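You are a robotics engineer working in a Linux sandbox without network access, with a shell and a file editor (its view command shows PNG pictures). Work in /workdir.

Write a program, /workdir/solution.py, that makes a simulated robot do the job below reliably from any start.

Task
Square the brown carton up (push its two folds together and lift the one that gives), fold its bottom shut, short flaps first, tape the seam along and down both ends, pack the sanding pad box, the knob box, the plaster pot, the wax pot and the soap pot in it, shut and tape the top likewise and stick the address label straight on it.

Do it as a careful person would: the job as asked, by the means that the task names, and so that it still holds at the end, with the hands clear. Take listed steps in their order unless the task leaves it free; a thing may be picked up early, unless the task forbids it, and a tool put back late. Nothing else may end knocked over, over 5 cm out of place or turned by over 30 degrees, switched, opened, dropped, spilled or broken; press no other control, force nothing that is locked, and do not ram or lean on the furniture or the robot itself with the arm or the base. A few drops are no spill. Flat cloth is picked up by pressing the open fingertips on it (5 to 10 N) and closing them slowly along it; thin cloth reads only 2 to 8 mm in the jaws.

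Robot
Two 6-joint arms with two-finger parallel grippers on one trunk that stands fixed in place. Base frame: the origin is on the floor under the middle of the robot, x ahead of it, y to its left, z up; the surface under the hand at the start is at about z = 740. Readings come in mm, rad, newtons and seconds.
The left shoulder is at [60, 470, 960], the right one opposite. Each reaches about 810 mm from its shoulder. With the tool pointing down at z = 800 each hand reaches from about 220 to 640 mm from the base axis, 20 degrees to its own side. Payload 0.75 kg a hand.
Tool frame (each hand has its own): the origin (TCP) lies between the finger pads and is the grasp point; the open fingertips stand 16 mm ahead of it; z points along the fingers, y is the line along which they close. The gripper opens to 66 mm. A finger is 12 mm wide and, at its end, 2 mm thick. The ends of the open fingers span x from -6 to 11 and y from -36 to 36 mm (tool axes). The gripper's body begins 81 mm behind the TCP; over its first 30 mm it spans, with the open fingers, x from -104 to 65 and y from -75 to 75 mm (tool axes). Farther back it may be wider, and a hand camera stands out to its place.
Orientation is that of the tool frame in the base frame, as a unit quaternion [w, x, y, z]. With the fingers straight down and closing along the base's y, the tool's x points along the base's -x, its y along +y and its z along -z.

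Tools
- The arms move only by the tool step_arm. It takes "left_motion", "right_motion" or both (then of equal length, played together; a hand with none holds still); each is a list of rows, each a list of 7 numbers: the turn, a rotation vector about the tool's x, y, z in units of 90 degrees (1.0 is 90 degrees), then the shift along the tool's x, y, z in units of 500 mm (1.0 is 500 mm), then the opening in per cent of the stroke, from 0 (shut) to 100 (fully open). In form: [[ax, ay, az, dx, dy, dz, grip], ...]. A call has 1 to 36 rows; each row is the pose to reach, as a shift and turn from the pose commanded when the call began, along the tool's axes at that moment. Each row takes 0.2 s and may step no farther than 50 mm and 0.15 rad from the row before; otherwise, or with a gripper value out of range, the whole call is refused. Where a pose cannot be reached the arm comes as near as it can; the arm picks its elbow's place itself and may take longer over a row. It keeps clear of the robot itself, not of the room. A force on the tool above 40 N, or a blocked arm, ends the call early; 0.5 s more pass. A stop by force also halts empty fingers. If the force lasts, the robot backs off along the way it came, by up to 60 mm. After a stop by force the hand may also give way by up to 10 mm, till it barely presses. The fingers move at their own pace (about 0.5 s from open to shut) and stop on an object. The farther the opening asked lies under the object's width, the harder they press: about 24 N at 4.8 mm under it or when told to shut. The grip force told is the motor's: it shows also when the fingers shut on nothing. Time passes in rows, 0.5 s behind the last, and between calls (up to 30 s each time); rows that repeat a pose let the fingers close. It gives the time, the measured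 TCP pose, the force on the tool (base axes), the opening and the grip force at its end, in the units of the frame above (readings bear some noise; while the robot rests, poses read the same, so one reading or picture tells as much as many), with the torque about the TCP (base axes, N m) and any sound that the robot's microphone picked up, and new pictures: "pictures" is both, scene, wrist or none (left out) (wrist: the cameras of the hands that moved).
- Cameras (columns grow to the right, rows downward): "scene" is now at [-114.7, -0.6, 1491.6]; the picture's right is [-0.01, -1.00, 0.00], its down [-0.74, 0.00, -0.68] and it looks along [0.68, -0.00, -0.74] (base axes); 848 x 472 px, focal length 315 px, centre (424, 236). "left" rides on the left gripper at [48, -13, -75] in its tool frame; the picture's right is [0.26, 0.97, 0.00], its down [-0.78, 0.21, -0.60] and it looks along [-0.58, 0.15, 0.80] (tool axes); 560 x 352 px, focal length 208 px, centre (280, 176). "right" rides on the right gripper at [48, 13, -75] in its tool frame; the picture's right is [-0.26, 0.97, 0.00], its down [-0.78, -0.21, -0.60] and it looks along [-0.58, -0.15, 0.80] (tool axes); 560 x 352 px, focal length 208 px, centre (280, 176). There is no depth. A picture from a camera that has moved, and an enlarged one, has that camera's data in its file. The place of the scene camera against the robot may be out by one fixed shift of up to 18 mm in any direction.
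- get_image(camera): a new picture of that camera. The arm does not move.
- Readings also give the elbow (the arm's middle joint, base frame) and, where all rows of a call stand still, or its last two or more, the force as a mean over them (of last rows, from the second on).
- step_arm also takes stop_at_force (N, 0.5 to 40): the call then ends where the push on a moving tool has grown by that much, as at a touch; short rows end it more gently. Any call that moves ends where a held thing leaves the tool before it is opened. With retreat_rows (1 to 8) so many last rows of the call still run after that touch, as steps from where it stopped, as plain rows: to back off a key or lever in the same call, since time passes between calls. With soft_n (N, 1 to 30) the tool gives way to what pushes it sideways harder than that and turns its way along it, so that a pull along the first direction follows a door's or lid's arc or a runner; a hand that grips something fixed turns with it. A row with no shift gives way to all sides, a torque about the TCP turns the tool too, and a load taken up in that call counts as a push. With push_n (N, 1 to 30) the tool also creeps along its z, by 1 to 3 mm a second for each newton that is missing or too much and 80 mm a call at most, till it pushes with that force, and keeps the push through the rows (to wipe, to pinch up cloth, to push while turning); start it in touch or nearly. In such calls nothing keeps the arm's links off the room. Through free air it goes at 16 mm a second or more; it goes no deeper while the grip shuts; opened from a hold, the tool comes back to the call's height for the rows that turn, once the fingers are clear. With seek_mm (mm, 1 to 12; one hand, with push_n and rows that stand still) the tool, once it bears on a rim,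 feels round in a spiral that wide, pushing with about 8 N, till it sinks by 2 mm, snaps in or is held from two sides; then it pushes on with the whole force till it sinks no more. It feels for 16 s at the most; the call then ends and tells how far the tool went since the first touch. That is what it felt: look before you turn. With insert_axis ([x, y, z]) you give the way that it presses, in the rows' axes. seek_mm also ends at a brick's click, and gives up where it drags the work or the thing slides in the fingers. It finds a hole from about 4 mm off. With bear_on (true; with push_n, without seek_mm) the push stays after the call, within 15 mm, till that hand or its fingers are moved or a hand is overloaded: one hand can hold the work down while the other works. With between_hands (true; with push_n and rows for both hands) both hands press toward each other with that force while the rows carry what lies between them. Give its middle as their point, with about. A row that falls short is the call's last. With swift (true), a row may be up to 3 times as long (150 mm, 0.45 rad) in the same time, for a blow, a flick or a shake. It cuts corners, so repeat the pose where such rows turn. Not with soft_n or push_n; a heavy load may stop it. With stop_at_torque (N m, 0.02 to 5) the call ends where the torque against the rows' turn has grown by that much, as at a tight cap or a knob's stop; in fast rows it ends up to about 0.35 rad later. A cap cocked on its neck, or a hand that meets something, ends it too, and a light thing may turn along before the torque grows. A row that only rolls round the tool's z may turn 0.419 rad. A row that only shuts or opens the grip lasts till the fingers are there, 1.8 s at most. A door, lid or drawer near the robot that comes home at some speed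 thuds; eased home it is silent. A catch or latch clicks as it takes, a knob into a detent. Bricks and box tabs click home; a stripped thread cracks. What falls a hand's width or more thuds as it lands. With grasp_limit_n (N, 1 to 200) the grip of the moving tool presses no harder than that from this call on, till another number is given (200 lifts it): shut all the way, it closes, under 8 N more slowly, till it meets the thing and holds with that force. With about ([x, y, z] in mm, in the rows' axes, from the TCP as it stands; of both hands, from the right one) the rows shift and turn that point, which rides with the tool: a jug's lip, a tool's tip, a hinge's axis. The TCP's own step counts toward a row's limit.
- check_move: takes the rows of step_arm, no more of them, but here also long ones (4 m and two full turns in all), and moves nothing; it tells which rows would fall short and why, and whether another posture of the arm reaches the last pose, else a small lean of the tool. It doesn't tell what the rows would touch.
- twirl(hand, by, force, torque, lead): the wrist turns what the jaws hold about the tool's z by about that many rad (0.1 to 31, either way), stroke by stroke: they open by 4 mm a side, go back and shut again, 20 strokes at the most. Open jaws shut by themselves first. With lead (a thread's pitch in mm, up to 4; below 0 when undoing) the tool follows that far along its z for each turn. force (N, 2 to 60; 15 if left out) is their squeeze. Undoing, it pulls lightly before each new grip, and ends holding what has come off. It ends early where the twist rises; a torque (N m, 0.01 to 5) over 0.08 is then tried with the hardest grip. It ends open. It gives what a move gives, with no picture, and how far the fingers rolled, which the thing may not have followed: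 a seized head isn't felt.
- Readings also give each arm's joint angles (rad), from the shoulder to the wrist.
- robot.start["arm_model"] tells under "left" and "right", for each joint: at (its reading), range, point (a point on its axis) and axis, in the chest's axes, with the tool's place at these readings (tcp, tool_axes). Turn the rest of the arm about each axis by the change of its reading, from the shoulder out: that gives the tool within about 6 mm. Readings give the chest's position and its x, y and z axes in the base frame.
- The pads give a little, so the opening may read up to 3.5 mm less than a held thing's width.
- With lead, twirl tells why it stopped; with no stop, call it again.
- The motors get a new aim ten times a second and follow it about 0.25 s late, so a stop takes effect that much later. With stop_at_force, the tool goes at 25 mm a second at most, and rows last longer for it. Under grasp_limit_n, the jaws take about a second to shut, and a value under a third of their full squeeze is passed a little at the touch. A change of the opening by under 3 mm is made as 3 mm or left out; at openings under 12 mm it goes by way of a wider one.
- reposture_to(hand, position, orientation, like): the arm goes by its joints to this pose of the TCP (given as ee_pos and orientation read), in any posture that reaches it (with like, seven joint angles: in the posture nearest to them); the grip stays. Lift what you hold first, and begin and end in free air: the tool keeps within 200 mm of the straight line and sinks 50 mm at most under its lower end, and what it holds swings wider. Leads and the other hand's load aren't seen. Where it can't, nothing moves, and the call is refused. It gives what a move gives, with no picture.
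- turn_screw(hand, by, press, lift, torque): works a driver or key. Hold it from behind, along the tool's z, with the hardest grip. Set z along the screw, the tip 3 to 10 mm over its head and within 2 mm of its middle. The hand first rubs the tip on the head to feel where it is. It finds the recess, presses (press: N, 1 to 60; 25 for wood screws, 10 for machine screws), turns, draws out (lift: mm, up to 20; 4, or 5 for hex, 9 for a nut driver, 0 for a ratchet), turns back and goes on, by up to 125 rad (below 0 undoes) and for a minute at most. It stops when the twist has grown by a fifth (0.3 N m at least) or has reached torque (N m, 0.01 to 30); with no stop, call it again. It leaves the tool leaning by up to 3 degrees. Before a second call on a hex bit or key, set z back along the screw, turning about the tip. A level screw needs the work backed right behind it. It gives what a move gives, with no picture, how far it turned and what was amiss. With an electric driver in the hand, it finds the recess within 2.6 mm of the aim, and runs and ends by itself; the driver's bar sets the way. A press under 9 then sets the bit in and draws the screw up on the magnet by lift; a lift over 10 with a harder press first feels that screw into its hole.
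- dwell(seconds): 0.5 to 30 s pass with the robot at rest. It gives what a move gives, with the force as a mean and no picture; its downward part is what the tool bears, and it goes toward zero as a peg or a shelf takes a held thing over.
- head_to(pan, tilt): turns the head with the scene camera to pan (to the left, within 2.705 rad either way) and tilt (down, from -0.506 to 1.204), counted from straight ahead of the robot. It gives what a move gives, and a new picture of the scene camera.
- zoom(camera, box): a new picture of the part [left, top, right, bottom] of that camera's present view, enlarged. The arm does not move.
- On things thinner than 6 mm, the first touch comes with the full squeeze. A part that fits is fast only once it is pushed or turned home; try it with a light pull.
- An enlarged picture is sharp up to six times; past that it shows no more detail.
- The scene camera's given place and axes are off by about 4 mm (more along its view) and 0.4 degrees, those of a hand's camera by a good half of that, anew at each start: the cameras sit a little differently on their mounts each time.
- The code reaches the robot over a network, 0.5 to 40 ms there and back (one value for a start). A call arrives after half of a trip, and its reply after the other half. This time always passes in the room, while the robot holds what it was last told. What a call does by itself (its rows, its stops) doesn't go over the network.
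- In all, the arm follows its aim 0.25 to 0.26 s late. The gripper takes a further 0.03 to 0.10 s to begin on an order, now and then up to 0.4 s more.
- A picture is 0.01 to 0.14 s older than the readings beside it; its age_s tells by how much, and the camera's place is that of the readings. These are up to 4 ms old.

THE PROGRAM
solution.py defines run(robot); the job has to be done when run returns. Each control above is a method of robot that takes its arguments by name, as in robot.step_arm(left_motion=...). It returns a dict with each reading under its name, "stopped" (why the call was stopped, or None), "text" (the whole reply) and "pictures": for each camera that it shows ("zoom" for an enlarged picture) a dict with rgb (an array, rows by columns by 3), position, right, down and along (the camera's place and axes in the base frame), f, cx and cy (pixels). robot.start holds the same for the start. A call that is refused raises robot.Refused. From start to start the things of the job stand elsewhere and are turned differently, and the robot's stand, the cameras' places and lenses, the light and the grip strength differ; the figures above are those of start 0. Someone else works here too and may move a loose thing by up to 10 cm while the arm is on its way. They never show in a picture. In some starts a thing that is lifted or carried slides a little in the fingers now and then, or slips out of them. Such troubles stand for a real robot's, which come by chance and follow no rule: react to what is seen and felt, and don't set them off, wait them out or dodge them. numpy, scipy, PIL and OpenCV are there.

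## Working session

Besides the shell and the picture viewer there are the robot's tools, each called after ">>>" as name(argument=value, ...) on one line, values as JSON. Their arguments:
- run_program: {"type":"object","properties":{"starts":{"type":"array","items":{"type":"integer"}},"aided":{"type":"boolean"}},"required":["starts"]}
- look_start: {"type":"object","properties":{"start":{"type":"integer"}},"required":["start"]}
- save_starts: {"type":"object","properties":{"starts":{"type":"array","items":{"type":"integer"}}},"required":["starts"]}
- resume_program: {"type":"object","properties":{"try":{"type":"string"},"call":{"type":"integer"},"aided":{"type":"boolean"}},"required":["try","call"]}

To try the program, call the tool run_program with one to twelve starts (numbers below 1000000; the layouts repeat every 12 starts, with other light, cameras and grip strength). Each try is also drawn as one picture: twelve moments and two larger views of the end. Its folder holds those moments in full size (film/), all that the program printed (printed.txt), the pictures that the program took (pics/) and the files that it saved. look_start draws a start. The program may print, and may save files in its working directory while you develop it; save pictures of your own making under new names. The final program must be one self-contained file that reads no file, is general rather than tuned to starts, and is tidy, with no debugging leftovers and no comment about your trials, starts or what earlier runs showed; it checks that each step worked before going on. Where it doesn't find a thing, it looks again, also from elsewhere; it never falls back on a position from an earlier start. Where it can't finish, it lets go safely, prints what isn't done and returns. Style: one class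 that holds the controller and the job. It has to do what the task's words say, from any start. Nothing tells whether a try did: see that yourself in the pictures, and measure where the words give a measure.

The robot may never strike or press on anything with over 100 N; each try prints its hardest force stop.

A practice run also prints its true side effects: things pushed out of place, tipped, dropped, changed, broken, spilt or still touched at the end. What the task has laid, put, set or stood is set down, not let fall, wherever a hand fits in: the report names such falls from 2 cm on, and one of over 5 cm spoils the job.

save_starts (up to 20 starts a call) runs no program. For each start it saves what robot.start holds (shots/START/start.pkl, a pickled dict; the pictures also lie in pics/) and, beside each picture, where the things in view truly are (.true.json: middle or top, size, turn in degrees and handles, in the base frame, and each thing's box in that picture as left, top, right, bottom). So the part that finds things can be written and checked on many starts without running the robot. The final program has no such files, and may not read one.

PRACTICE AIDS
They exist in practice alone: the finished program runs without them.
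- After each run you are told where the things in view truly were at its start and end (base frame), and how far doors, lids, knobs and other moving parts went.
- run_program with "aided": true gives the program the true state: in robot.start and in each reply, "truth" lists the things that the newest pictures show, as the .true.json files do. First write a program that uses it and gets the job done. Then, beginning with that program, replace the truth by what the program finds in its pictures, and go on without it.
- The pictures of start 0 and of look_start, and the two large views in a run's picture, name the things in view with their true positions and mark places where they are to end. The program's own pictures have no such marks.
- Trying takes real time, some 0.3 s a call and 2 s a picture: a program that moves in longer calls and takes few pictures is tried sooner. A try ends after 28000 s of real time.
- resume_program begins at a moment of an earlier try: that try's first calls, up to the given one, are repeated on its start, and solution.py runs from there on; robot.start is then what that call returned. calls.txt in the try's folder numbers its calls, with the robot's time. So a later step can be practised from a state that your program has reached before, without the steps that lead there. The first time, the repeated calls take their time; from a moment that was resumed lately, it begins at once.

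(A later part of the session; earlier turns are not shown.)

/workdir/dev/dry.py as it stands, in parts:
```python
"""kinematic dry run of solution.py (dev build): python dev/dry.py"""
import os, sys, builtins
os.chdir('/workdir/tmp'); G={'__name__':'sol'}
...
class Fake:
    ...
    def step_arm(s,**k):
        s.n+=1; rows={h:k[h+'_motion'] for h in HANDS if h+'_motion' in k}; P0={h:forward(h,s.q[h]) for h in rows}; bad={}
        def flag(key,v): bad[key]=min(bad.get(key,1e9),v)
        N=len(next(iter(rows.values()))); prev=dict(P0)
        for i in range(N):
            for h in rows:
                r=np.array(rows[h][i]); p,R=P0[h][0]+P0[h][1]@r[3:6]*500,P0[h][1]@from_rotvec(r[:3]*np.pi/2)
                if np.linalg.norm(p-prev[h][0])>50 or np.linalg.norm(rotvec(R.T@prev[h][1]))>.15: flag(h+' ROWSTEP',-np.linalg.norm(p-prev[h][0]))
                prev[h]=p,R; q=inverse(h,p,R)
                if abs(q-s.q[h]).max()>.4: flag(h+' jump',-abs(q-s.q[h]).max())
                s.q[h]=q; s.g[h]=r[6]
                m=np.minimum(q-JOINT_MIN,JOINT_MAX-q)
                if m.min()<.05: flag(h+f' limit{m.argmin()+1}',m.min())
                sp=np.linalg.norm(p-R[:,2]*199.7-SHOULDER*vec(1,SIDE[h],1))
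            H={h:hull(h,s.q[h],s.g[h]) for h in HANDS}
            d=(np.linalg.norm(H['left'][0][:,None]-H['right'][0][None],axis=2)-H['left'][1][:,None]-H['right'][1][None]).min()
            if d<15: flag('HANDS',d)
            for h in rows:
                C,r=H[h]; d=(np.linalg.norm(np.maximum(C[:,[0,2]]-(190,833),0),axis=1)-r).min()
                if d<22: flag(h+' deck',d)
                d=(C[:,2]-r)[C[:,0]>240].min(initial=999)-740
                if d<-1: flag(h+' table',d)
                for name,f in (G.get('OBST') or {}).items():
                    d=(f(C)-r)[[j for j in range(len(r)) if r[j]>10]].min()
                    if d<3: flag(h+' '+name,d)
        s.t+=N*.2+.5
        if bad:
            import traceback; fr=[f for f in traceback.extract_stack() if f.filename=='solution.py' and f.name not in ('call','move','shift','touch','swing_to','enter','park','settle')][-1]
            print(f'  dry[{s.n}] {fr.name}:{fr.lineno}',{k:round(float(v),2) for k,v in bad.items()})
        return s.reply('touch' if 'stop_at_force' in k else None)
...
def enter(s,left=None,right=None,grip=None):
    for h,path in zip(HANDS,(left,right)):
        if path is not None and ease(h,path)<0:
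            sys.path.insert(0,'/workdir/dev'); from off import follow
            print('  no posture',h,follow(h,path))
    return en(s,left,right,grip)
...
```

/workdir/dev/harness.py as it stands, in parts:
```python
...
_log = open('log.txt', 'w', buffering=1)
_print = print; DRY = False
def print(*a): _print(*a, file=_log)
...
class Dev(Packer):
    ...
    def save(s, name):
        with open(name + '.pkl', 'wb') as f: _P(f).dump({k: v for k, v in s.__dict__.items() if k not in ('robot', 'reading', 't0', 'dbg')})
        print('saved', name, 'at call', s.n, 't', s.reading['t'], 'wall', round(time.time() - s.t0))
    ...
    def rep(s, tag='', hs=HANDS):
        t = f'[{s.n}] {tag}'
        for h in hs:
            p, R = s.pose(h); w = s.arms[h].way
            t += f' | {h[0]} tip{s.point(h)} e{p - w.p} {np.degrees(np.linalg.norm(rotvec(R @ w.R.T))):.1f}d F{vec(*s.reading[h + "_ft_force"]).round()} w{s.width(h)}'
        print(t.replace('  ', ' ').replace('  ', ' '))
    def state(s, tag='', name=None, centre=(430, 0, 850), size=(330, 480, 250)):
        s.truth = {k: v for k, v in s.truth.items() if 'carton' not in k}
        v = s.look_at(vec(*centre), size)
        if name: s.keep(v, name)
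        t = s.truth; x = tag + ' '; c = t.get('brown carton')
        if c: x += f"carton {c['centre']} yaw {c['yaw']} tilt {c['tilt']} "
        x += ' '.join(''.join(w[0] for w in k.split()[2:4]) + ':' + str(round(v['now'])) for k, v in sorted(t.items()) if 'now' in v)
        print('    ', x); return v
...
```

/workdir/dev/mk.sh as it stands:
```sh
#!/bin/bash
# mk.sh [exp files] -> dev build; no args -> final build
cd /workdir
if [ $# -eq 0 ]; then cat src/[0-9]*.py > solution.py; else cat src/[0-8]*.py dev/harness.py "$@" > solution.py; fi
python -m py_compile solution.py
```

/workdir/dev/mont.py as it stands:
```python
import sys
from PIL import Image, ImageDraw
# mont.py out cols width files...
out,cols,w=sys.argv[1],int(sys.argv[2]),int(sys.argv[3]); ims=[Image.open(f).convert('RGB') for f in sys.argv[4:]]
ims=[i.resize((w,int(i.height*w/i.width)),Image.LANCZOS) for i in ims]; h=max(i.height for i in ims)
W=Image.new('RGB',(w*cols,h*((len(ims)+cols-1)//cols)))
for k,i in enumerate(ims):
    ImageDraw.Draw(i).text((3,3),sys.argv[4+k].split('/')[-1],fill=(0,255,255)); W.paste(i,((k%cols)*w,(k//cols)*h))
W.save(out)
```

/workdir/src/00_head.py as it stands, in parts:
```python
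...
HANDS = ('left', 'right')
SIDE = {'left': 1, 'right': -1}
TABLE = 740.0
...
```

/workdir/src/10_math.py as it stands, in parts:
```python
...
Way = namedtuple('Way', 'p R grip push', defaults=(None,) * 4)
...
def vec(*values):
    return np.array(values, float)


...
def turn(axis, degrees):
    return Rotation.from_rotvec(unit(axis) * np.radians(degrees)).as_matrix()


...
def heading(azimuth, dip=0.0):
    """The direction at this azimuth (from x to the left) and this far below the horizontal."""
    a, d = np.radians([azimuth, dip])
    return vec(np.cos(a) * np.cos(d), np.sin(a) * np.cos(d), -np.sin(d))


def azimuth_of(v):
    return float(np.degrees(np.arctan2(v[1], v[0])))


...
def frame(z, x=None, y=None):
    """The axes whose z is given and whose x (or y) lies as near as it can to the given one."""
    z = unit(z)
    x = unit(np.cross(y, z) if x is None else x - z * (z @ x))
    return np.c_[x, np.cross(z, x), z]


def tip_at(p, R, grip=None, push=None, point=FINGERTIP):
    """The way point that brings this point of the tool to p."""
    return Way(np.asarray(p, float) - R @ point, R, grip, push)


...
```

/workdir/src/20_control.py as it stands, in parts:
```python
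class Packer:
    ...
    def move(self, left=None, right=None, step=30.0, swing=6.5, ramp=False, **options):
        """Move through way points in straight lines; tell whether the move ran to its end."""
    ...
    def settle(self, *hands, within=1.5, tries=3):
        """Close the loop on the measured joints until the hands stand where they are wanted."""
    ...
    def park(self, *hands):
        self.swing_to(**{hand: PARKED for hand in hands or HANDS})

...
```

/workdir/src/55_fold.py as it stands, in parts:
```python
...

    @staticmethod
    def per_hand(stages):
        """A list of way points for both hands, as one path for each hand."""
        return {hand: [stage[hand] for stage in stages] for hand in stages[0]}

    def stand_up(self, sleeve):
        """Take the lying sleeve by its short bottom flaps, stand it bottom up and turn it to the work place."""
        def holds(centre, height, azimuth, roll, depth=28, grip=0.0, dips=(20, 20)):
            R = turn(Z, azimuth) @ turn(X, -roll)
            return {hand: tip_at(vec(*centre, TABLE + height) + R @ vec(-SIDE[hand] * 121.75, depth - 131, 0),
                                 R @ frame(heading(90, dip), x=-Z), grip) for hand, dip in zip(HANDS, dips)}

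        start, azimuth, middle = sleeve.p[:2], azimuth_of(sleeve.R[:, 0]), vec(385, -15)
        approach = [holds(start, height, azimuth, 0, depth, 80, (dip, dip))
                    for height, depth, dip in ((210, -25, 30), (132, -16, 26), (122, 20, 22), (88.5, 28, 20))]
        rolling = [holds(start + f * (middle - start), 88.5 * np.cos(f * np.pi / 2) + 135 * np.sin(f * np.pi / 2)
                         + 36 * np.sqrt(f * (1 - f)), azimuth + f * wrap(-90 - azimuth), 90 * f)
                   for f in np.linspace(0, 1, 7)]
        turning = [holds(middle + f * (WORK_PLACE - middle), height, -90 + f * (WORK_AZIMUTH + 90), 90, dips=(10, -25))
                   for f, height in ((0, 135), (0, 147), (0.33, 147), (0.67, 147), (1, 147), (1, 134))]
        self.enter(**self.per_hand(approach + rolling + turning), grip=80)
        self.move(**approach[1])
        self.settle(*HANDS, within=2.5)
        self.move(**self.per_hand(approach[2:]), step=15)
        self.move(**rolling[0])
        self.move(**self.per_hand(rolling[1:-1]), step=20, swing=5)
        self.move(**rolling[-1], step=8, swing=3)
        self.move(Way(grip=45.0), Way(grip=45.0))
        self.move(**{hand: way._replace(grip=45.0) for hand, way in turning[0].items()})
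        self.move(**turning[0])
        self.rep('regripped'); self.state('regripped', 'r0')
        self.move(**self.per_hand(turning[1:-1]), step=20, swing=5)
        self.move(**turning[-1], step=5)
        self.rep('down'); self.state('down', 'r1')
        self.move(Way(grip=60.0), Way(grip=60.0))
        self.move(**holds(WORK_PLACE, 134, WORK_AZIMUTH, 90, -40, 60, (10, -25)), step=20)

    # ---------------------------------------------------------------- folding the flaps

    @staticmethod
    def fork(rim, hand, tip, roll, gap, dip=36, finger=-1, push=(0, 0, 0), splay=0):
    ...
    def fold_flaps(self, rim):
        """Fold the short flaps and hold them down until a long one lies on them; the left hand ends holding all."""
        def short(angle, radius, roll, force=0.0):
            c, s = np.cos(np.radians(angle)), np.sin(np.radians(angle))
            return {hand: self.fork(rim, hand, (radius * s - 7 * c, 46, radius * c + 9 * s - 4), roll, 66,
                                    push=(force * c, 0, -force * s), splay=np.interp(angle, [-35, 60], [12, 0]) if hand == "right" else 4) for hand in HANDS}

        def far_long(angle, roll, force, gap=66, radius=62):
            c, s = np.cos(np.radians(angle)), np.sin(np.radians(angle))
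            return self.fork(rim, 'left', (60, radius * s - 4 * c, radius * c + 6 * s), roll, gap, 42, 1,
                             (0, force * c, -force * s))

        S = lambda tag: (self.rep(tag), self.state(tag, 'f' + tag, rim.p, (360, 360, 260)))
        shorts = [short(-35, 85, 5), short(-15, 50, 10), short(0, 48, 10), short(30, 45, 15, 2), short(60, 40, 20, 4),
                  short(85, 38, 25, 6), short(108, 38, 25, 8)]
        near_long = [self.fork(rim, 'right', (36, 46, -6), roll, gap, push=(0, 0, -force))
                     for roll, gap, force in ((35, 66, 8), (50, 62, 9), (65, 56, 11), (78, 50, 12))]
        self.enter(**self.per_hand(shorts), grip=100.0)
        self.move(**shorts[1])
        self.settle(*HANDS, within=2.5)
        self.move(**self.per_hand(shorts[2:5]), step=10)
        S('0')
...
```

View /workdir/tmp/m.png

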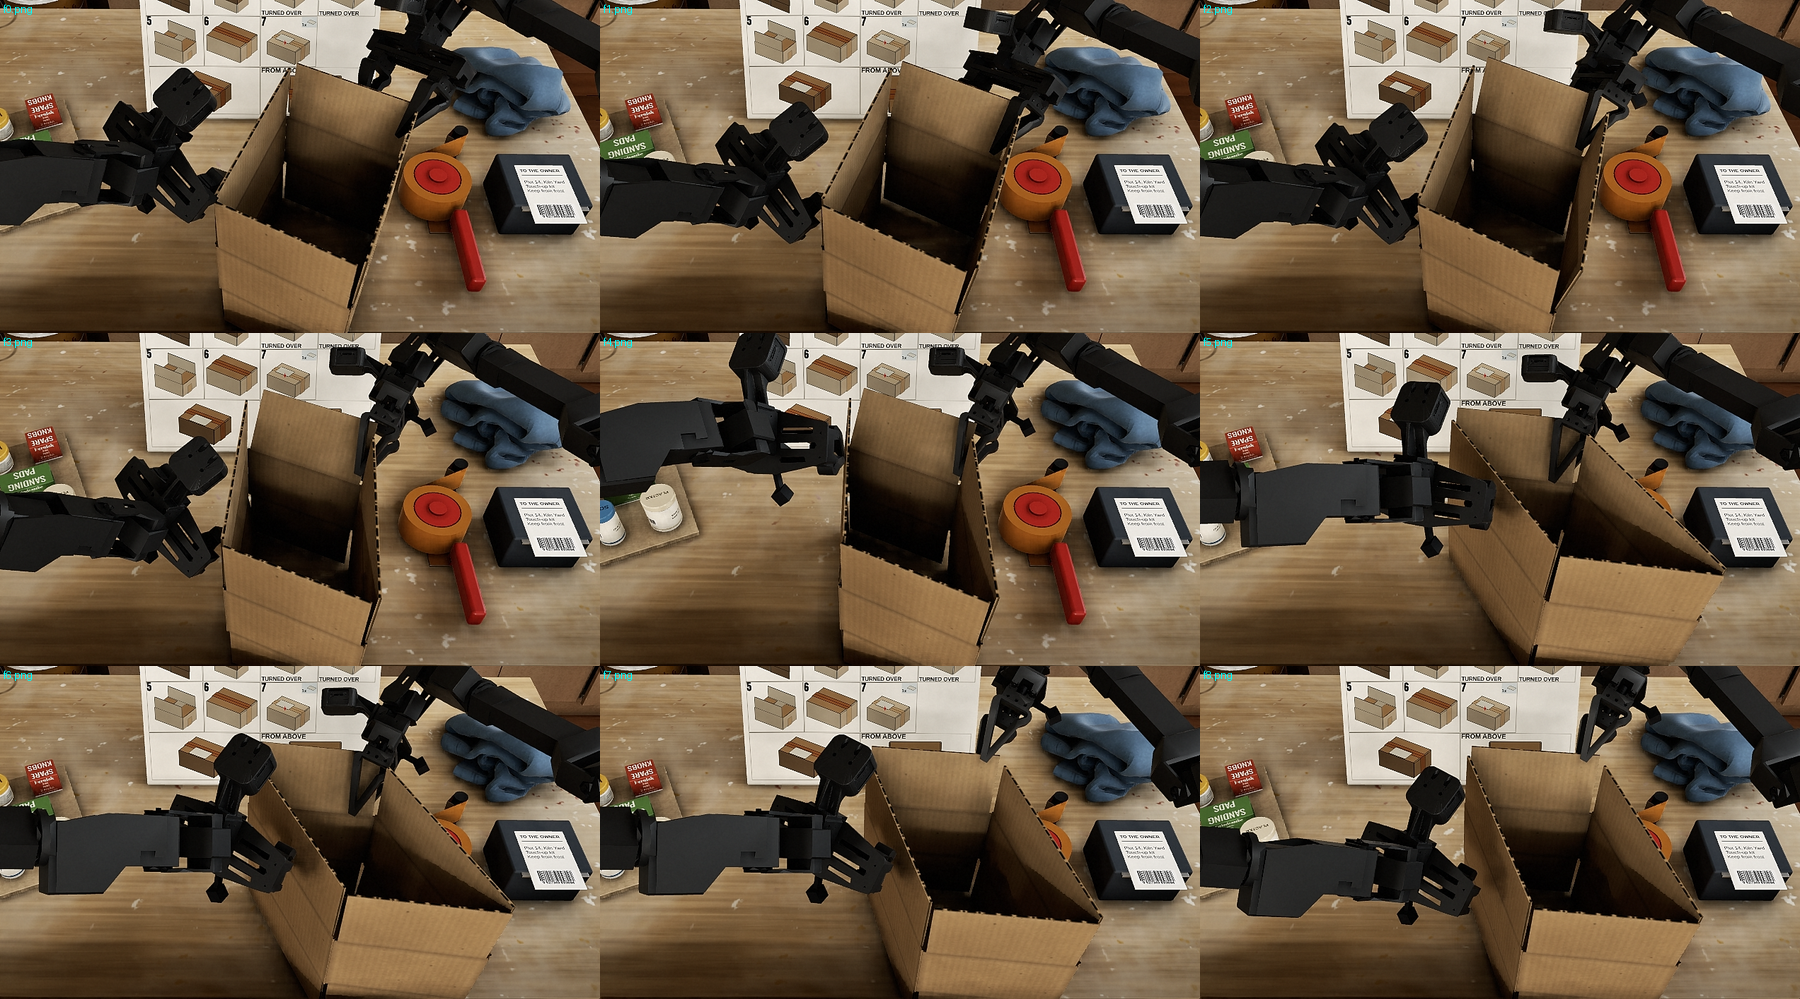

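```bash
cd /workdir; python - <<'E'
s=open('dev/dry.py').read()
s=s.replace("""                for name,f in (G.get('OBST') or {}).items():
                    d=(f(C)-r)[[j for j in range(len(r)) if r[j]>10]].min()
                    if d<3: flag(h+' '+name,d)
""","""                swinging=any(f.name=='swing_to' for f in traceback.extract_stack())
                for name,(c,az,size,always) in G['OBST'].items():
                    if not (swinging or always): continue
                    L=(C-vec(*c,TABLE+size[2]/2))@turn(Z,az)
                    d=(np.linalg.norm(np.maximum(abs(L)-vec(*size)/2,0),axis=1)-r).min()
                    if d<(20 if swinging else 5): flag(h+' '+name,d)
""").replace("import os, sys, builtins","import os, sys, builtins, traceback").replace("import traceback; fr=","fr=")
open('dev/dry.py','w').write(s)
s=open('dev/harness.py').read()
s=s.replace("_print = print; DRY = False","_print = print; DRY = False; OBST = {}")
open('dev/harness.py','w').write(s)
E
cat > dev/e1.py <<'E'
def run(robot):
    b=Dev(robot,'031_start6/stand'); OBST['carton']=((398,-46),-38.5,(247,177,270),0)
    b.fold_flaps(Way(vec(398,-46,TABLE+186),turn(Z,-38.5))); b.save('shut')
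E
dev/mk.sh dev/e1.py; python dev/dry.py
python - <<'E'
s=open('/workdir/src/55_fold.py').read()
s=s.replace("shorts = [short(-35, 85, 5), short(-15, 50, 10),","shorts = [short(-8, 135, 5), short(-15, 50, 10),")
open('/workdir/src/55_fold.py','w').write(s)
E
dev/mk.sh dev/e1.py; python dev/dry.py
```

```text
  dry[1] fold_flaps:632 {'right carton': -5.62, 'left carton': 3.59}
dry ok t 23 calls 11 {'left': [67, 19, 104, -54, 26, 73], 'right': [20, 55, 30, 51, 118, -36]}
dry ok t 23 calls 11 {'left': [67, 19, 104, -54, 26, 73], 'right': [20, 55, 30, 51, 118, -36]}
```

>>> resume_program(try="031_start6", call=86, aided=true)

```text
start 6: the program ran to its end; ended at 176 s after 23 calls; force stops 0; side effects: parcel back is still touched; parcel back bottom is still touched; picture: runs/034_start6/film.png
truly, at the start (base frame, mm): brown carton middle [435.0, 80.0, 742.0], turned -90.0 degrees; sanding pad box middle [567.0, 392.0, 766.0], turned 114.0 degrees; brown carton inside top [390.0, 80.0, 828.0], turned -90.0 degrees; knob box middle [665.0, 388.0, 769.0], turned 114.0 degrees; plaster pot middle [502.0, 317.0, 780.0], turned 114.0 degrees; wax pot middle [630.0, 466.0, 769.0], turned 114.0 degrees; soap pot middle [467.0, 396.0, 783.0], turned 114.0 degrees; address label middle [439.0, -445.0, 815.0], turned -90.0 degrees; brown carton back bottom flap middle [341.0, -90.0, 752.0], turned to 0.0 degrees (shut 90.0, open 0.0); brown carton back wall middle [435.0, -90.0, 752.0], turned to 178.0 degrees (shut 90.0, open 0.0); brown carton front bottom flap middle [341.0, 80.0, 742.0], turned to 0.0 degrees (shut 90.0, open 0.0); brown carton left bottom flap middle [345.0, 115.0, 749.0], turned to 0.0 degrees (shut 90.0, open 0.0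); brown carton back top flap middle [529.0, -90.0, 752.0], turned to 0.0 degrees (shut 90.0, open 0.0); brown carton left wall middle [435.0, 115.0, 749.0], turned to 2.0 degrees (shut 90.0, open 0.0); brown carton front top flap middle [529.0, 80.0, 742.0], turned to 0.0 degrees (shut 90.0, open 0.0); brown carton left top flap middle [525.0, 115.0, 749.0], turned to 0.0 degrees (shut 90.0, open 0.0)
truly, at the end (base frame, mm): brown carton middle [443.0, -120.0, 876.0], turned 39.0 degrees; sanding pad box middle [567.0, 392.0, 766.0], turned 114.0 degrees; brown carton inside top [389.0, -53.0, 921.0], turned 39.0 degrees; knob box middle [665.0, 388.0, 769.0], turned 114.0 degrees; plaster pot middle [502.0, 317.0, 780.0], turned 114.0 degrees; wax pot middle [630.0, 466.0, 769.0], turned 114.0 degrees; soap pot middle [467.0, 396.0, 783.0], turned 114.0 degrees; address label middle [439.0, -445.0, 815.0], turned -90.0 degrees; brown carton front bottom flap middle [443.0, -120.0, 970.0], turned to 0.6 degrees (shut 90.0, open 0.0); brown carton back bottom flap middle [406.0, 49.0, 970.0], turned to -0.9 degrees (shut 90.0, open 0.0); brown carton left bottom flap middle [330.0, -112.0, 966.0], turned to 0.7 degrees (shut 90.0, open 0.0); brown carton back wall middle [406.0, 49.0, 876.0], turned to 117.3 degrees (shut 90.0, open 0.0); brown carton left wall middle [330.0, -112.0, 876.0], turned to 62.7 degrees (shut 90.0, open 0.0); brown carton back top flap middle [406.0, 49.0, 783.0], turned to -0.5 degrees (shut 90.0, open 0.0); brown carton left top flap middle [330.0, -112.0, 786.0], turned to -0.0 degrees (shut 90.0, open 0.0); brown carton right bottom flap middle [519.0, 40.0, 966.0], turned to 1.3 degrees (shut 90.0, open 0.0)
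truly, parts that move: brown carton back bottom flap turns from 90 (shut) to 0 (open) degrees: 0 at the start, -1.2 to 0.1 on the way, -0.9 at the end; brown carton back wall turns from 90 (shut) to 0 (open) degrees: 178 at the start, 91.7 to 178 on the way, 117.3 at the end; brown carton front bottom flap turns from 90 (shut) to 0 (open) degrees: 0 at the start, 0 to 0.7 on the way, 0.6 at the end; brown carton left bottom flap turns from 90 (shut) to 0 (open) degrees: 0 at the start, -0.1 to 2.2 on the way, 0.7 at the end; brown carton back top flap turns from 90 (shut) to 0 (open) degrees: 0 at the start, -0.5 to 0 on the way, -0.5 at the end; brown carton left wall turns from 90 (shut) to 0 (open) degrees: 2 at the start, 2 to 88.3 on the way, 62.7 at the end; brown carton front top flap turns from 90 (shut) to 0 (open) degrees: 0 at the start, 0 to 1 on the way, 1 at the end; brown carton left top flap turns from 90 (shut) to 0 (open) degrees: 0 at the start, 0 to 0 on the way, -0 at the end
```

```bash
cd /workdir; cat runs/034_start6/log.txt; rm -f tmp/m.png; python dev/mont.py tmp/m.png 3 600 runs/034_start6/f?.png
```

```text
[92] 0 | l tip[377.1 66.9 952.9] e[ 1.3 5.1 -5.9] 0.6d F[-3. 4. 0.] w65.9 | r tip[ 413.8 -150.4 957.8] e[-5. 1.7 -1. ] 0.9d F[-5. -3. 0.] w65.9
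     0 carton [321.0, -72.0, 876.0] yaw -26.0 tilt 90 bb:0 bw:131 fb:0 lb:2 lt:0 lw:49 rb:3 rw:49
[94] 1 | l tip[380.4 58.8 919. ] e[ -1.4 3.2 -10.8] 1.6d F[-1. -2. 3.] w65.9 | r tip[ 416.1 -157.3 920.7] e[ 3.2 -11.1 -8.9] 2.9d F[-0. 1. 2.] w65.9
     1 carton [323.0, -82.0, 876.0] yaw -25.0 tilt 90 bb:0 bw:131 fb:0 lb:1 lt:0 lw:49 rb:1 rw:49
[96] 2 | l tip[380.2 59. 918.4] e[ -1.6 3.4 -11.3] 1.6d F[-0. -1. 2.] w65.9 | r tip[ 416.2 -145.3 927.5] e[ -0. -9. -11.3] 3.1d F[-8. -5. 1.] w63.0
     2 carton [324.0, -82.0, 876.0] yaw -25.0 tilt 90 bb:0 bw:131 fb:0 lb:1 lt:0 lw:49 rb:1 rw:49
[98] 3 | l tip[380.1 59.1 917.6] e[ -1.7 3.5 -12.1] 1.7d F[-1. -0. 2.] w65.9 | r tip[ 425.2 -134.5 921.4] e[ 0.1 -9.9 -17.8] 3.8d F[-9. -5. 0.] w51.2
     3 carton [338.0, -86.0, 876.0] yaw -19.0 tilt 90 bb:0 bw:130 fb:1 lb:1 lt:0 lw:50 rb:1 rw:50
saved near at call 99 t 164.3 wall 32
[100] 4 | l tip[399.6 40.5 995.2] e[-0.9 1.9 -1.7] 0.6d F[-5. 6. -0.] w65.9 | r tip[ 425.3 -134.2 921.5] e[ 0.2 -9.6 -17.7] 3.8d F[-8. -5. -0.] w51.2
     4 carton [355.0, -103.0, 877.0] yaw -13.0 tilt 90 bb:0 bw:137 fb:1 ft:0 lb:1 lw:43 rb:1 rw:43
[102] 5 | l tip[352.4 -14.1 966.8] e[-5.8 -2.5 -3.7] 0.8d F[0. 0. 4.] w65.9 | r tip[ 425.3 -134.1 921.6] e[ 0.2 -9.5 -17.6] 3.8d F[-6. -4. -1.] w51.2
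     5 carton [355.0, -141.0, 876.0] yaw 22.0 tilt 90 bb:-1 bw:145 fb:0 ft:0 lb:2 lw:35 rb:1 rw:35
[104] 6 | l tip[339.8 -14.2 955.2] e[-10.4 -4.8 -5.1] 1.4d F[ 1. -1. 2.] w65.9 | r tip[ 425.3 -134. 921.5] e[ 0.2 -9.4 -17.7] 3.8d F[-6. -4. -0.] w51.2
     6 carton [360.0, -144.0, 876.0] yaw 28.0 tilt 90 bb:-1 bw:139 fb:0 ft:1 lb:1 lw:41 rb:1 rw:41
[106] 7 | l tip[338.1 -14.6 954.7] e[-12.1 -5.2 -5.6] 1.5d F[ 1. -1. 1.] w65.9 | r tip[ 465.1 -164. 983.2] e[-2.1 0.4 3.7] 0.3d F[-12. -4. -2.] w62.1
     7 carton [435.0, -128.0, 876.0] yaw 42.0 tilt 90 bb:-1 bt:0 bw:122 fb:1 lb:1 lw:58 rb:1 rw:58
[108] 8 | l tip[336.2 -9.3 931.4] e[-6.8 -6.5 2.3] 1.4d F[ 0. -4. 14.] w50.6 | r tip[ 465.3 -163.9 983.6] e[-1.9 0.5 4.1] 0.3d F[-11. -5. -1.] w62.1
     8 carton [443.0, -120.0, 876.0] yaw 39.0 tilt 90 bb:-1 bt:0 bw:117 fb:1 lb:1 lt:0 lw:63 rb:1
saved shut at call 109 t 175.9 wall 62
```

View /workdir/tmp/m.png

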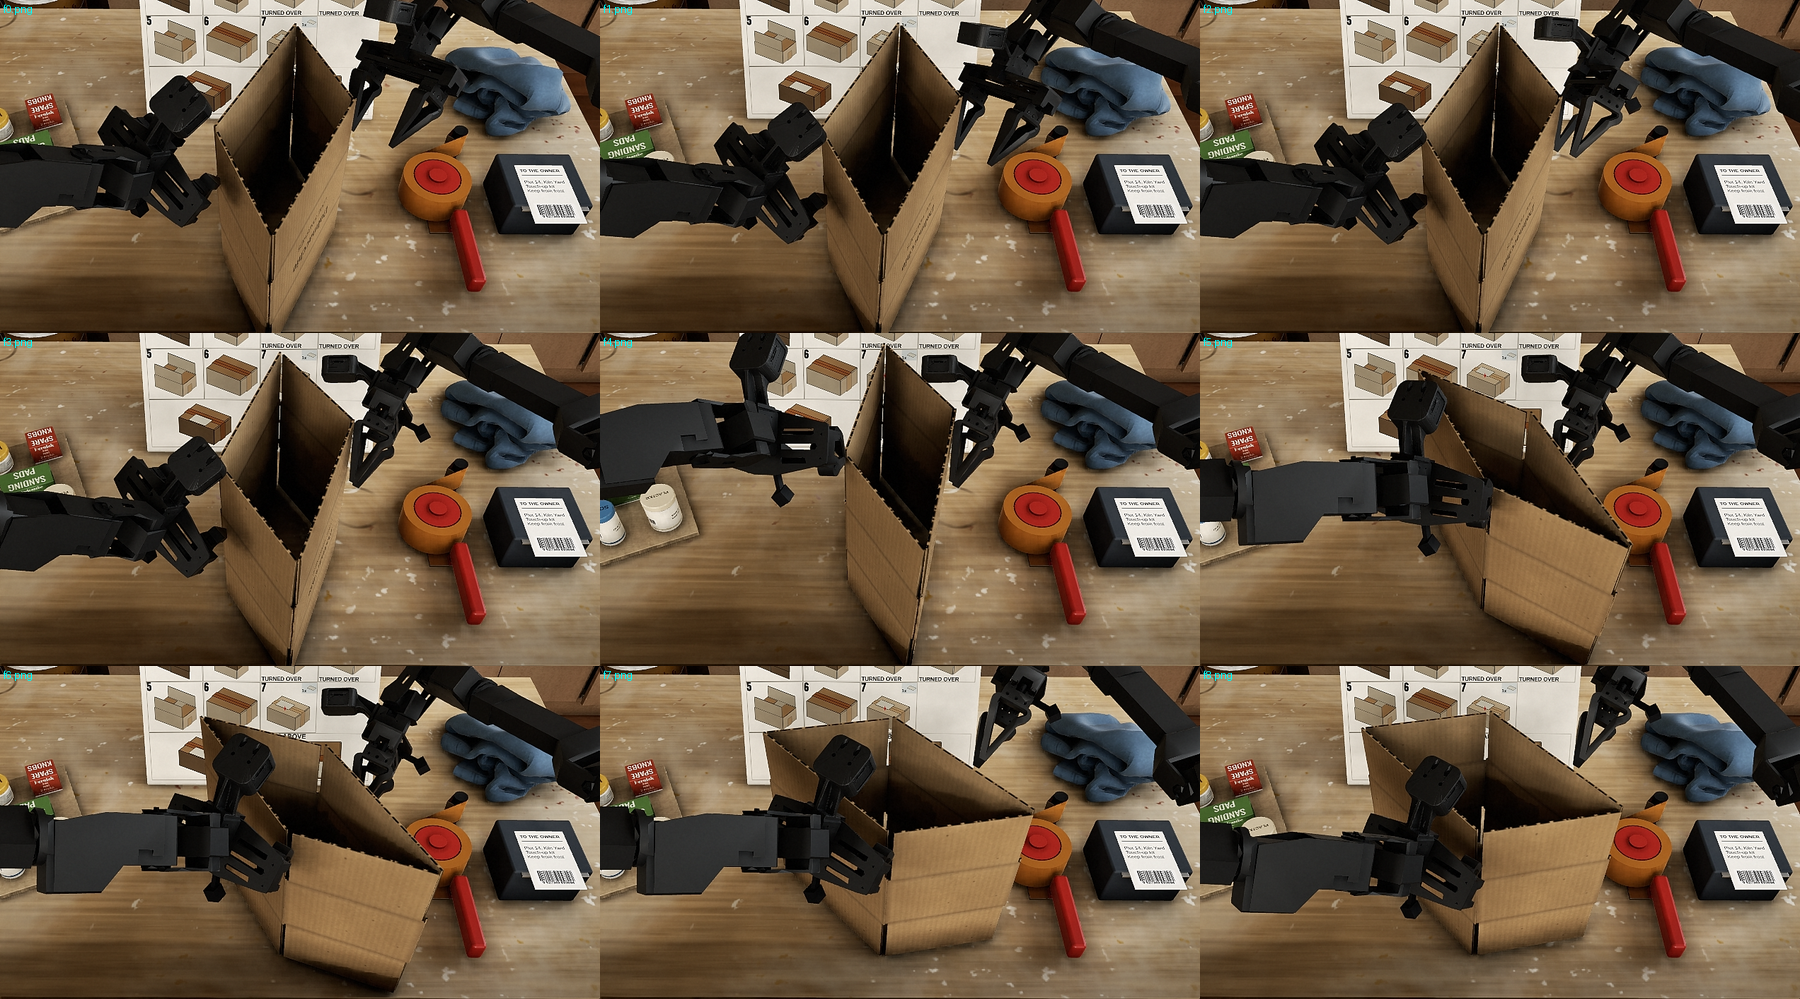

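```bash
cd /workdir; python - <<'E'
s=open('/workdir/src/55_fold.py').read()
s=s[:s.index('    @staticmethod\n    def fork')]+'''    @staticmethod
    def fork(rim, hand, tip, roll, gap, dip=36, finger=-1, push=(0, 0, 0), splay=0, flap=-1):
        """The open fingers astride the near (-1) or far (1) long flap, pointing in from the hand's own end.

        tip is where the inner (-1) or outer (1) finger ends: so far in from the end, in from the hinge of the
        long flap and above it; push is along the same axes. A roll lifts the outer finger over the inner one.
        """
        axes, sense = np.c_[SIDE[hand] * rim.R[:, 0], -flap * rim.R[:, 1], Z], SIDE[hand] * flap
        R = frame(heading(azimuth_of(axes[:, 0]) + SIDE[hand] * splay, dip), x=-Z) @ turn(Z, sense * roll)
        return tip_at(rim.p + axes @ (tip - vec(120, 85, 0)), R, gap / 0.66, axes @ push,
                      vec(2, sense * finger * gap / 2, 16))

    def fold_flaps(self, rim):
        """Fold the short flaps and hold them down until a long one lies on them; the left hand ends holding all."""
        def both(*arguments, **options):
            return {hand: self.fork(rim, hand, *arguments, **options) for hand in HANDS}

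        def short(angle, radius, roll, force=0.0):
            c, s = np.cos(np.radians(angle)), np.sin(np.radians(angle))
            return both((radius * s - 7 * c, 46, radius * c + 9 * s - 4), roll, 66, push=(force * c, 0, -force * s),
                        splay=np.interp(angle, [-15, 60], [8, 0]))

        def far_long(angle, roll, force, gap=66, radius=62):
            c, s = np.cos(np.radians(angle)), np.sin(np.radians(angle))
            return self.fork(rim, 'left', (60, radius * s - 4 * c, radius * c + 6 * s), roll, gap, 42, 1,
                             (0, force * c, -force * s), flap=1)

        S = lambda tag: (self.rep(tag), self.state(tag, 'f' + tag, rim.p, (360, 360, 260)))
        shorts = [short(-8, 135, 5), short(-15, 50, 10), short(0, 48, 10), short(30, 45, 15, 2), short(60, 40, 20, 4),
                  short(85, 38, 25, 6), short(108, 38, 25, 8)]
        near_long = [both((36, 46, -6), roll, gap, push=(0, 0, -force))
                     for roll, gap, force in ((35, 66, 8), (50, 62, 8), (65, 56, 9), (78, 50, 10))]
        leave = [both((36, 46, 6), 70, 62), both((-25, 46, 30), 70, 62), both((-40, 60, 110), 40, 66)]
        self.enter(**self.per_hand(shorts + near_long + leave[:2]), grip=100.0)
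        self.move(**shorts[1])
        self.settle(*HANDS, within=2.5)
        self.move(**self.per_hand(shorts[2:4]), step=10)
        S('0')
        self.move(**self.per_hand(shorts[4:]), step=10)
        S('1')
        self.move(**self.per_hand(near_long[:2]), swing=4, ramp=True)
        S('2')
        self.move(**self.per_hand(near_long[2:]), swing=4, ramp=True)
        S('3'); self.save('near')
        self.move(left=self.per_hand(leave)['left'][:2], step=12)
        self.move(left=[leave[2]['left'], far_long(-5, -25, 0, radius=120), far_long(-10, -25, 0)])
        S('4')
        self.move(left=[far_long(0, -25, 0), far_long(20, -25, 1), far_long(45, -25, 3), far_long(60, -20, 4)], step=10)
        S('5')
        self.move(left=far_long(62, 0, 6), swing=4)
        S('6')
        self.move(right=self.per_hand(leave)['right'][:2], step=12)
        S('7')
        self.move(left=self.fork(rim, 'left', (50, 85, 3), 0, 50, 42, 0, (0, 0, -12)), step=8, ramp=True)
        S('8')
'''
open('/workdir/src/55_fold.py','w').write(s)
E
cat > dev/e1.py <<'E'
def run(robot):
    b=Dev(robot,'031_start6/stand'); OBST['carton']=((398,-46),-38.5,(247,177,270),0)
    b.fold_flaps(Way(vec(398,-46,TABLE+186),turn(Z,-38.5))); b.save('shut')
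    if DRY:
        OBST.clear(); b.park(); b.fold_flaps(Way(vec(398,-46,TABLE+105),turn(Z,-38.5)))
E
dev/mk.sh dev/e1.py; python dev/dry.py
```

```text
  no posture left ease -0.40 span 428 [85,13,103,-64,46,99] [76,32,101,-91,30,141] [79,18,114,-87,32,-177]
dry TROUBLE the work lies out of reach [('run', 713), ('fold_flaps', 637), ('enter', 76), ('enter', 307)]
```

```bash
cd /workdir; python - <<'E'
s=open('/workdir/src/55_fold.py').read()
s=s.replace("""        leave = [both((36, 46, 6), 70, 62), both((-25, 46, 30), 70, 62), both((-40, 60, 110), 40, 66)]
        self.enter(**self.per_hand(shorts + near_long + leave[:2]), grip=100.0)
""","""        leave = [both((36, 48, 4), 50, 66), both((-25, 50, 30), 50, 66), both((-40, 60, 110), 20, 66)]
        self.enter(**self.per_hand(shorts + near_long[:2] + leave[:2]), grip=100.0)
""").replace("self.move(**self.per_hand(near_long[2:]), swing=4, ramp=True)","self.move(right=self.per_hand(near_long[2:])['right'], swing=4, ramp=True)")
s=s.replace("self.move(right=self.per_hand(leave)['right'][:2], step=12)","self.move(right=[self.fork(rim, 'right', tip, 70, 62) for tip in ((36, 48, 4), (-25, 50, 30))], step=12)")
open('/workdir/src/55_fold.py','w').write(s)
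E
dev/mk.sh dev/e1.py; python dev/dry.py
```

```text
  dry[17] fold_flaps:642 {'left deck': 12.17}
  dry[18] fold_flaps:644 {'left deck': 15.73}
dry ok t 60 calls 25 {'left': [67, 28, 108, -83, 21, 104], 'right': [20, 58, 40, 47, 109, -46]}
```

>>> resume_program(try="031_start6", call=86, aided=true)

```text
start 6: the program ran to its end; ended at 178 s after 23 calls; force stops 0; side effects: parcel left bottom is still touched; parcel back bottom is still touched; picture: runs/035_start6/film.png
truly, at the start (base frame, mm): brown carton middle [435.0, 80.0, 742.0], turned -90.0 degrees; sanding pad box middle [567.0, 392.0, 766.0], turned 114.0 degrees; brown carton inside top [390.0, 80.0, 828.0], turned -90.0 degrees; knob box middle [665.0, 388.0, 769.0], turned 114.0 degrees; plaster pot middle [502.0, 317.0, 780.0], turned 114.0 degrees; wax pot middle [630.0, 466.0, 769.0], turned 114.0 degrees; soap pot middle [467.0, 396.0, 783.0], turned 114.0 degrees; address label middle [439.0, -445.0, 815.0], turned -90.0 degrees; brown carton back bottom flap middle [341.0, -90.0, 752.0], turned to 0.0 degrees (shut 90.0, open 0.0); brown carton back wall middle [435.0, -90.0, 752.0], turned to 178.0 degrees (shut 90.0, open 0.0); brown carton front bottom flap middle [341.0, 80.0, 742.0], turned to 0.0 degrees (shut 90.0, open 0.0); brown carton left bottom flap middle [345.0, 115.0, 749.0], turned to 0.0 degrees (shut 90.0, open 0.0); brown carton back top flap middle [529.0, -90.0, 752.0], turned to 0.0 degrees (shut 90.0, open 0.0); brown carton left wall middle [435.0, 115.0, 749.0], turned to 2.0 degrees (shut 90.0, open 0.0); brown carton front top flap middle [529.0, 80.0, 742.0], turned to 0.0 degrees (shut 90.0, open 0.0); brown carton left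 top flap middle [525.0, 115.0, 749.0], turned to 0.0 degrees (shut 90.0, open 0.0)
truly, at the end (base frame, mm): brown carton middle [385.0, -132.0, 877.0], turned -26.0 degrees; sanding pad box middle [567.0, 392.0, 766.0], turned 114.0 degrees; brown carton inside top [423.0, -54.0, 921.0], turned -26.0 degrees; knob box middle [665.0, 388.0, 769.0], turned 114.0 degrees; plaster pot middle [502.0, 317.0, 780.0], turned 114.0 degrees; wax pot middle [630.0, 466.0, 769.0], turned 114.0 degrees; soap pot middle [467.0, 396.0, 783.0], turned 114.0 degrees; address label middle [439.0, -445.0, 815.0], turned -90.0 degrees; brown carton left bottom flap middle [353.0, -21.0, 918.0], turned to 97.3 degrees (shut 90.0, open 0.0); brown carton left wall middle [315.0, -1.0, 876.0], turned to 89.0 degrees (shut 90.0, open 0.0); brown carton right bottom flap middle [497.0, -90.0, 938.0], turned to 71.1 degrees (shut 90.0, open 0.0); brown carton front bottom flap middle [388.0, -125.0, 970.0], turned to 10.1 degrees (shut 90.0, open 0.0); brown carton back bottom flap middle [464.0, 23.0, 970.0], turned to -1.2 degrees (shut 90.0, open 0.0); brown carton right wall middle [534.0, -108.0, 877.0], turned to 89.0 degrees (shut 90.0, open 0.0); brown carton back wall middle [464.0, 22.0, 877.0], turned to 91.0 degrees (shut 90.0, open 0.0); brown carton left top flap middle [315.0, -1.0, 786.0], turned to -0.0 degrees (shut 90.0, open 0.0)
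truly, parts that move: brown carton back bottom flap turns from 90 (shut) to 0 (open) degrees: 0 at the start, -2.4 to 0.1 on the way, -1.2 at the end; brown carton back wall turns from 90 (shut) to 0 (open) degrees: 178 at the start, 88.9 to 178 on the way, 91 at the end; brown carton front bottom flap turns from 90 (shut) to 0 (open) degrees: 0 at the start, -1.4 to 26.7 on the way, 10.1 at the end; brown carton left bottom flap turns from 90 (shut) to 0 (open) degrees: 0 at the start, -0.1 to 107.2 on the way, 97.3 at the end; brown carton back top flap turns from 90 (shut) to 0 (open) degrees: 0 at the start, 0 to 0 on the way, 0 at the end; brown carton left wall turns from 90 (shut) to 0 (open) degrees: 2 at the start, 2 to 91.1 on the way, 89 at the end; brown carton front top flap turns from 90 (shut) to 0 (open) degrees: 0 at the start, -8 to 0 on the way, -8 at the end; brown carton left top flap turns from 90 (shut) to 0 (open) degrees: 0 at the start, 0 to 0 on the way, -0 at the end
```

```bash
cd /workdir; cat runs/035_start6/log.txt; rm -f tmp/m.png; python dev/mont.py tmp/m.png 3 600 runs/035_start6/f?.png
```

```text
[91] 0 | l tip[273.4 -38.7 968.3] e[-4.9 2.2 -4. ] 0.4d F[-6. 10. 2.] w65.9 | r tip[ 436.4 -172.1 972.9] e[ 6.2 -10.9 0.6] 2.2d F[13. -2. 1.] w65.9
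     0 carton [342.0, -113.0, 876.0] yaw -37.0 tilt 90 bb:0 fb:0 lb:20 lt:0 lw:86 rb:15 rt:0 rw:86
[93] 1 | l tip[293.6 -54.6 932.4] e[-3.9 -0.4 2.3] 0.6d F[-2. 0. 12.] w65.6 | r tip[ 417.2 -155.5 930.5] e[ 4.3 -9.7 0.7] 1.9d F[ 5. 2. 14.] w65.3
     1 carton [343.0, -115.0, 876.0] yaw -37.0 tilt 90 bb:-2 fb:-1 lb:107 lt:0 lw:88 rb:110 rt:0 rw:88
[95] 2 | l tip[302.3 -50.3 942.4] e[-4. -1.6 3.1] 0.8d F[ 1. -6. 7.] w60.2 | r tip[ 416.4 -139.9 939.2] e[ 0.1 -4. 0.3] 1.6d F[ 1. -0. 10.] w61.4
     2 carton [344.0, -112.0, 876.0] yaw -38.0 tilt 90 bb:-1 fb:14 lb:101 lt:0 lw:88 rb:105 rt:0 rw:88
[97] 3 | l tip[312.5 -42.4 941. ] e[5.9 6. 1.8] 1.4d F[ 1. -2. 6.] w62.7 | r tip[ 420.7 -130.4 936.6] e[-4.3 -5.9 -2.9] 2.2d F[-11. -9. 10.] w49.0
     3 carton [355.0, -99.0, 876.0] yaw -36.0 tilt 90 bb:-1 fb:26 lb:103 lt:0 lw:88 rb:104 rt:0 rw:88
saved near at call 98 t 163.2 wall 36
[100] 4 | l tip[ 403.8 40.1 1002. ] e[1.8 0.1 5.4] 1.1d F[ 0. -2. 4.] w65.6 | r tip[ 421.4 -128.3 937.3] e[-3.6 -3.9 -2.2] 1.9d F[-9. -4. 9.] w49.9
     4 carton [359.0, -92.0, 876.0] yaw -39.0 tilt 90 bb:-2 bw:90 fb:24 lb:83 lw:90 rb:104 rt:0 rw:90
[102] 5 | l tip[368.4 -5.5 988.8] e[ 9.6 6.3 17.9] 2.6d F[-3. 16. 16.] w64.6 | r tip[ 423. -133.2 936.8] e[-2. -8.7 -2.7] 2.5d F[-8. -8. 12.] w49.9
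     5 carton [359.0, -99.0, 876.0] yaw -38.0 tilt 90 bb:-1 bw:90 fb:25 lb:83 lw:90 rb:104 rt:0 rw:90
[104] 6 | l tip[373.9 -8.2 996.9] e[22.8 1.8 35.6] 6.4d F[13. -6. 20.] w65.3 | r tip[ 422.4 -132.2 937.2] e[-2.5 -7.7 -2.3] 2.5d F[-6. -6. 13.] w49.9
     6 carton [358.0, -100.0, 876.0] yaw -37.0 tilt 90 bb:-1 bw:89 fb:27 lb:83 lw:91 rb:104 rt:0 rw:91
[106] 7 | l tip[339.1 -14.9 958.2] e[-11.2 -5.4 -2.2] 1.0d F[-0. 0. 2.] w65.6 | r tip[ 467.3 -160.4 981.1] e[-2.4 0.9 1.5] 0.3d F[-12. -4. -1.] w61.8
     7 carton [387.0, -136.0, 881.0] yaw -27.0 tilt 92 bb:-1 bw:89 fb:9 lb:69 lt:0 lw:91 rb:82 rw:91
[108] 8 | l tip[342.9 -2.5 927.9] e[-0.2 -0. -1. ] 1.1d F[ 1. -2. 11.] w49.9 | r tip[ 467.3 -161. 980.8] e[-2.3 0.3 1.2] 0.6d F[-11. -4. -1.] w61.8
     8 carton [385.0, -132.0, 877.0] yaw -26.0 tilt 90 bb:-1 bw:91 fb:10 lb:97 lt:0 lw:89 rb:71 rw:89
saved shut at call 109 t 177.6 wall 76
```

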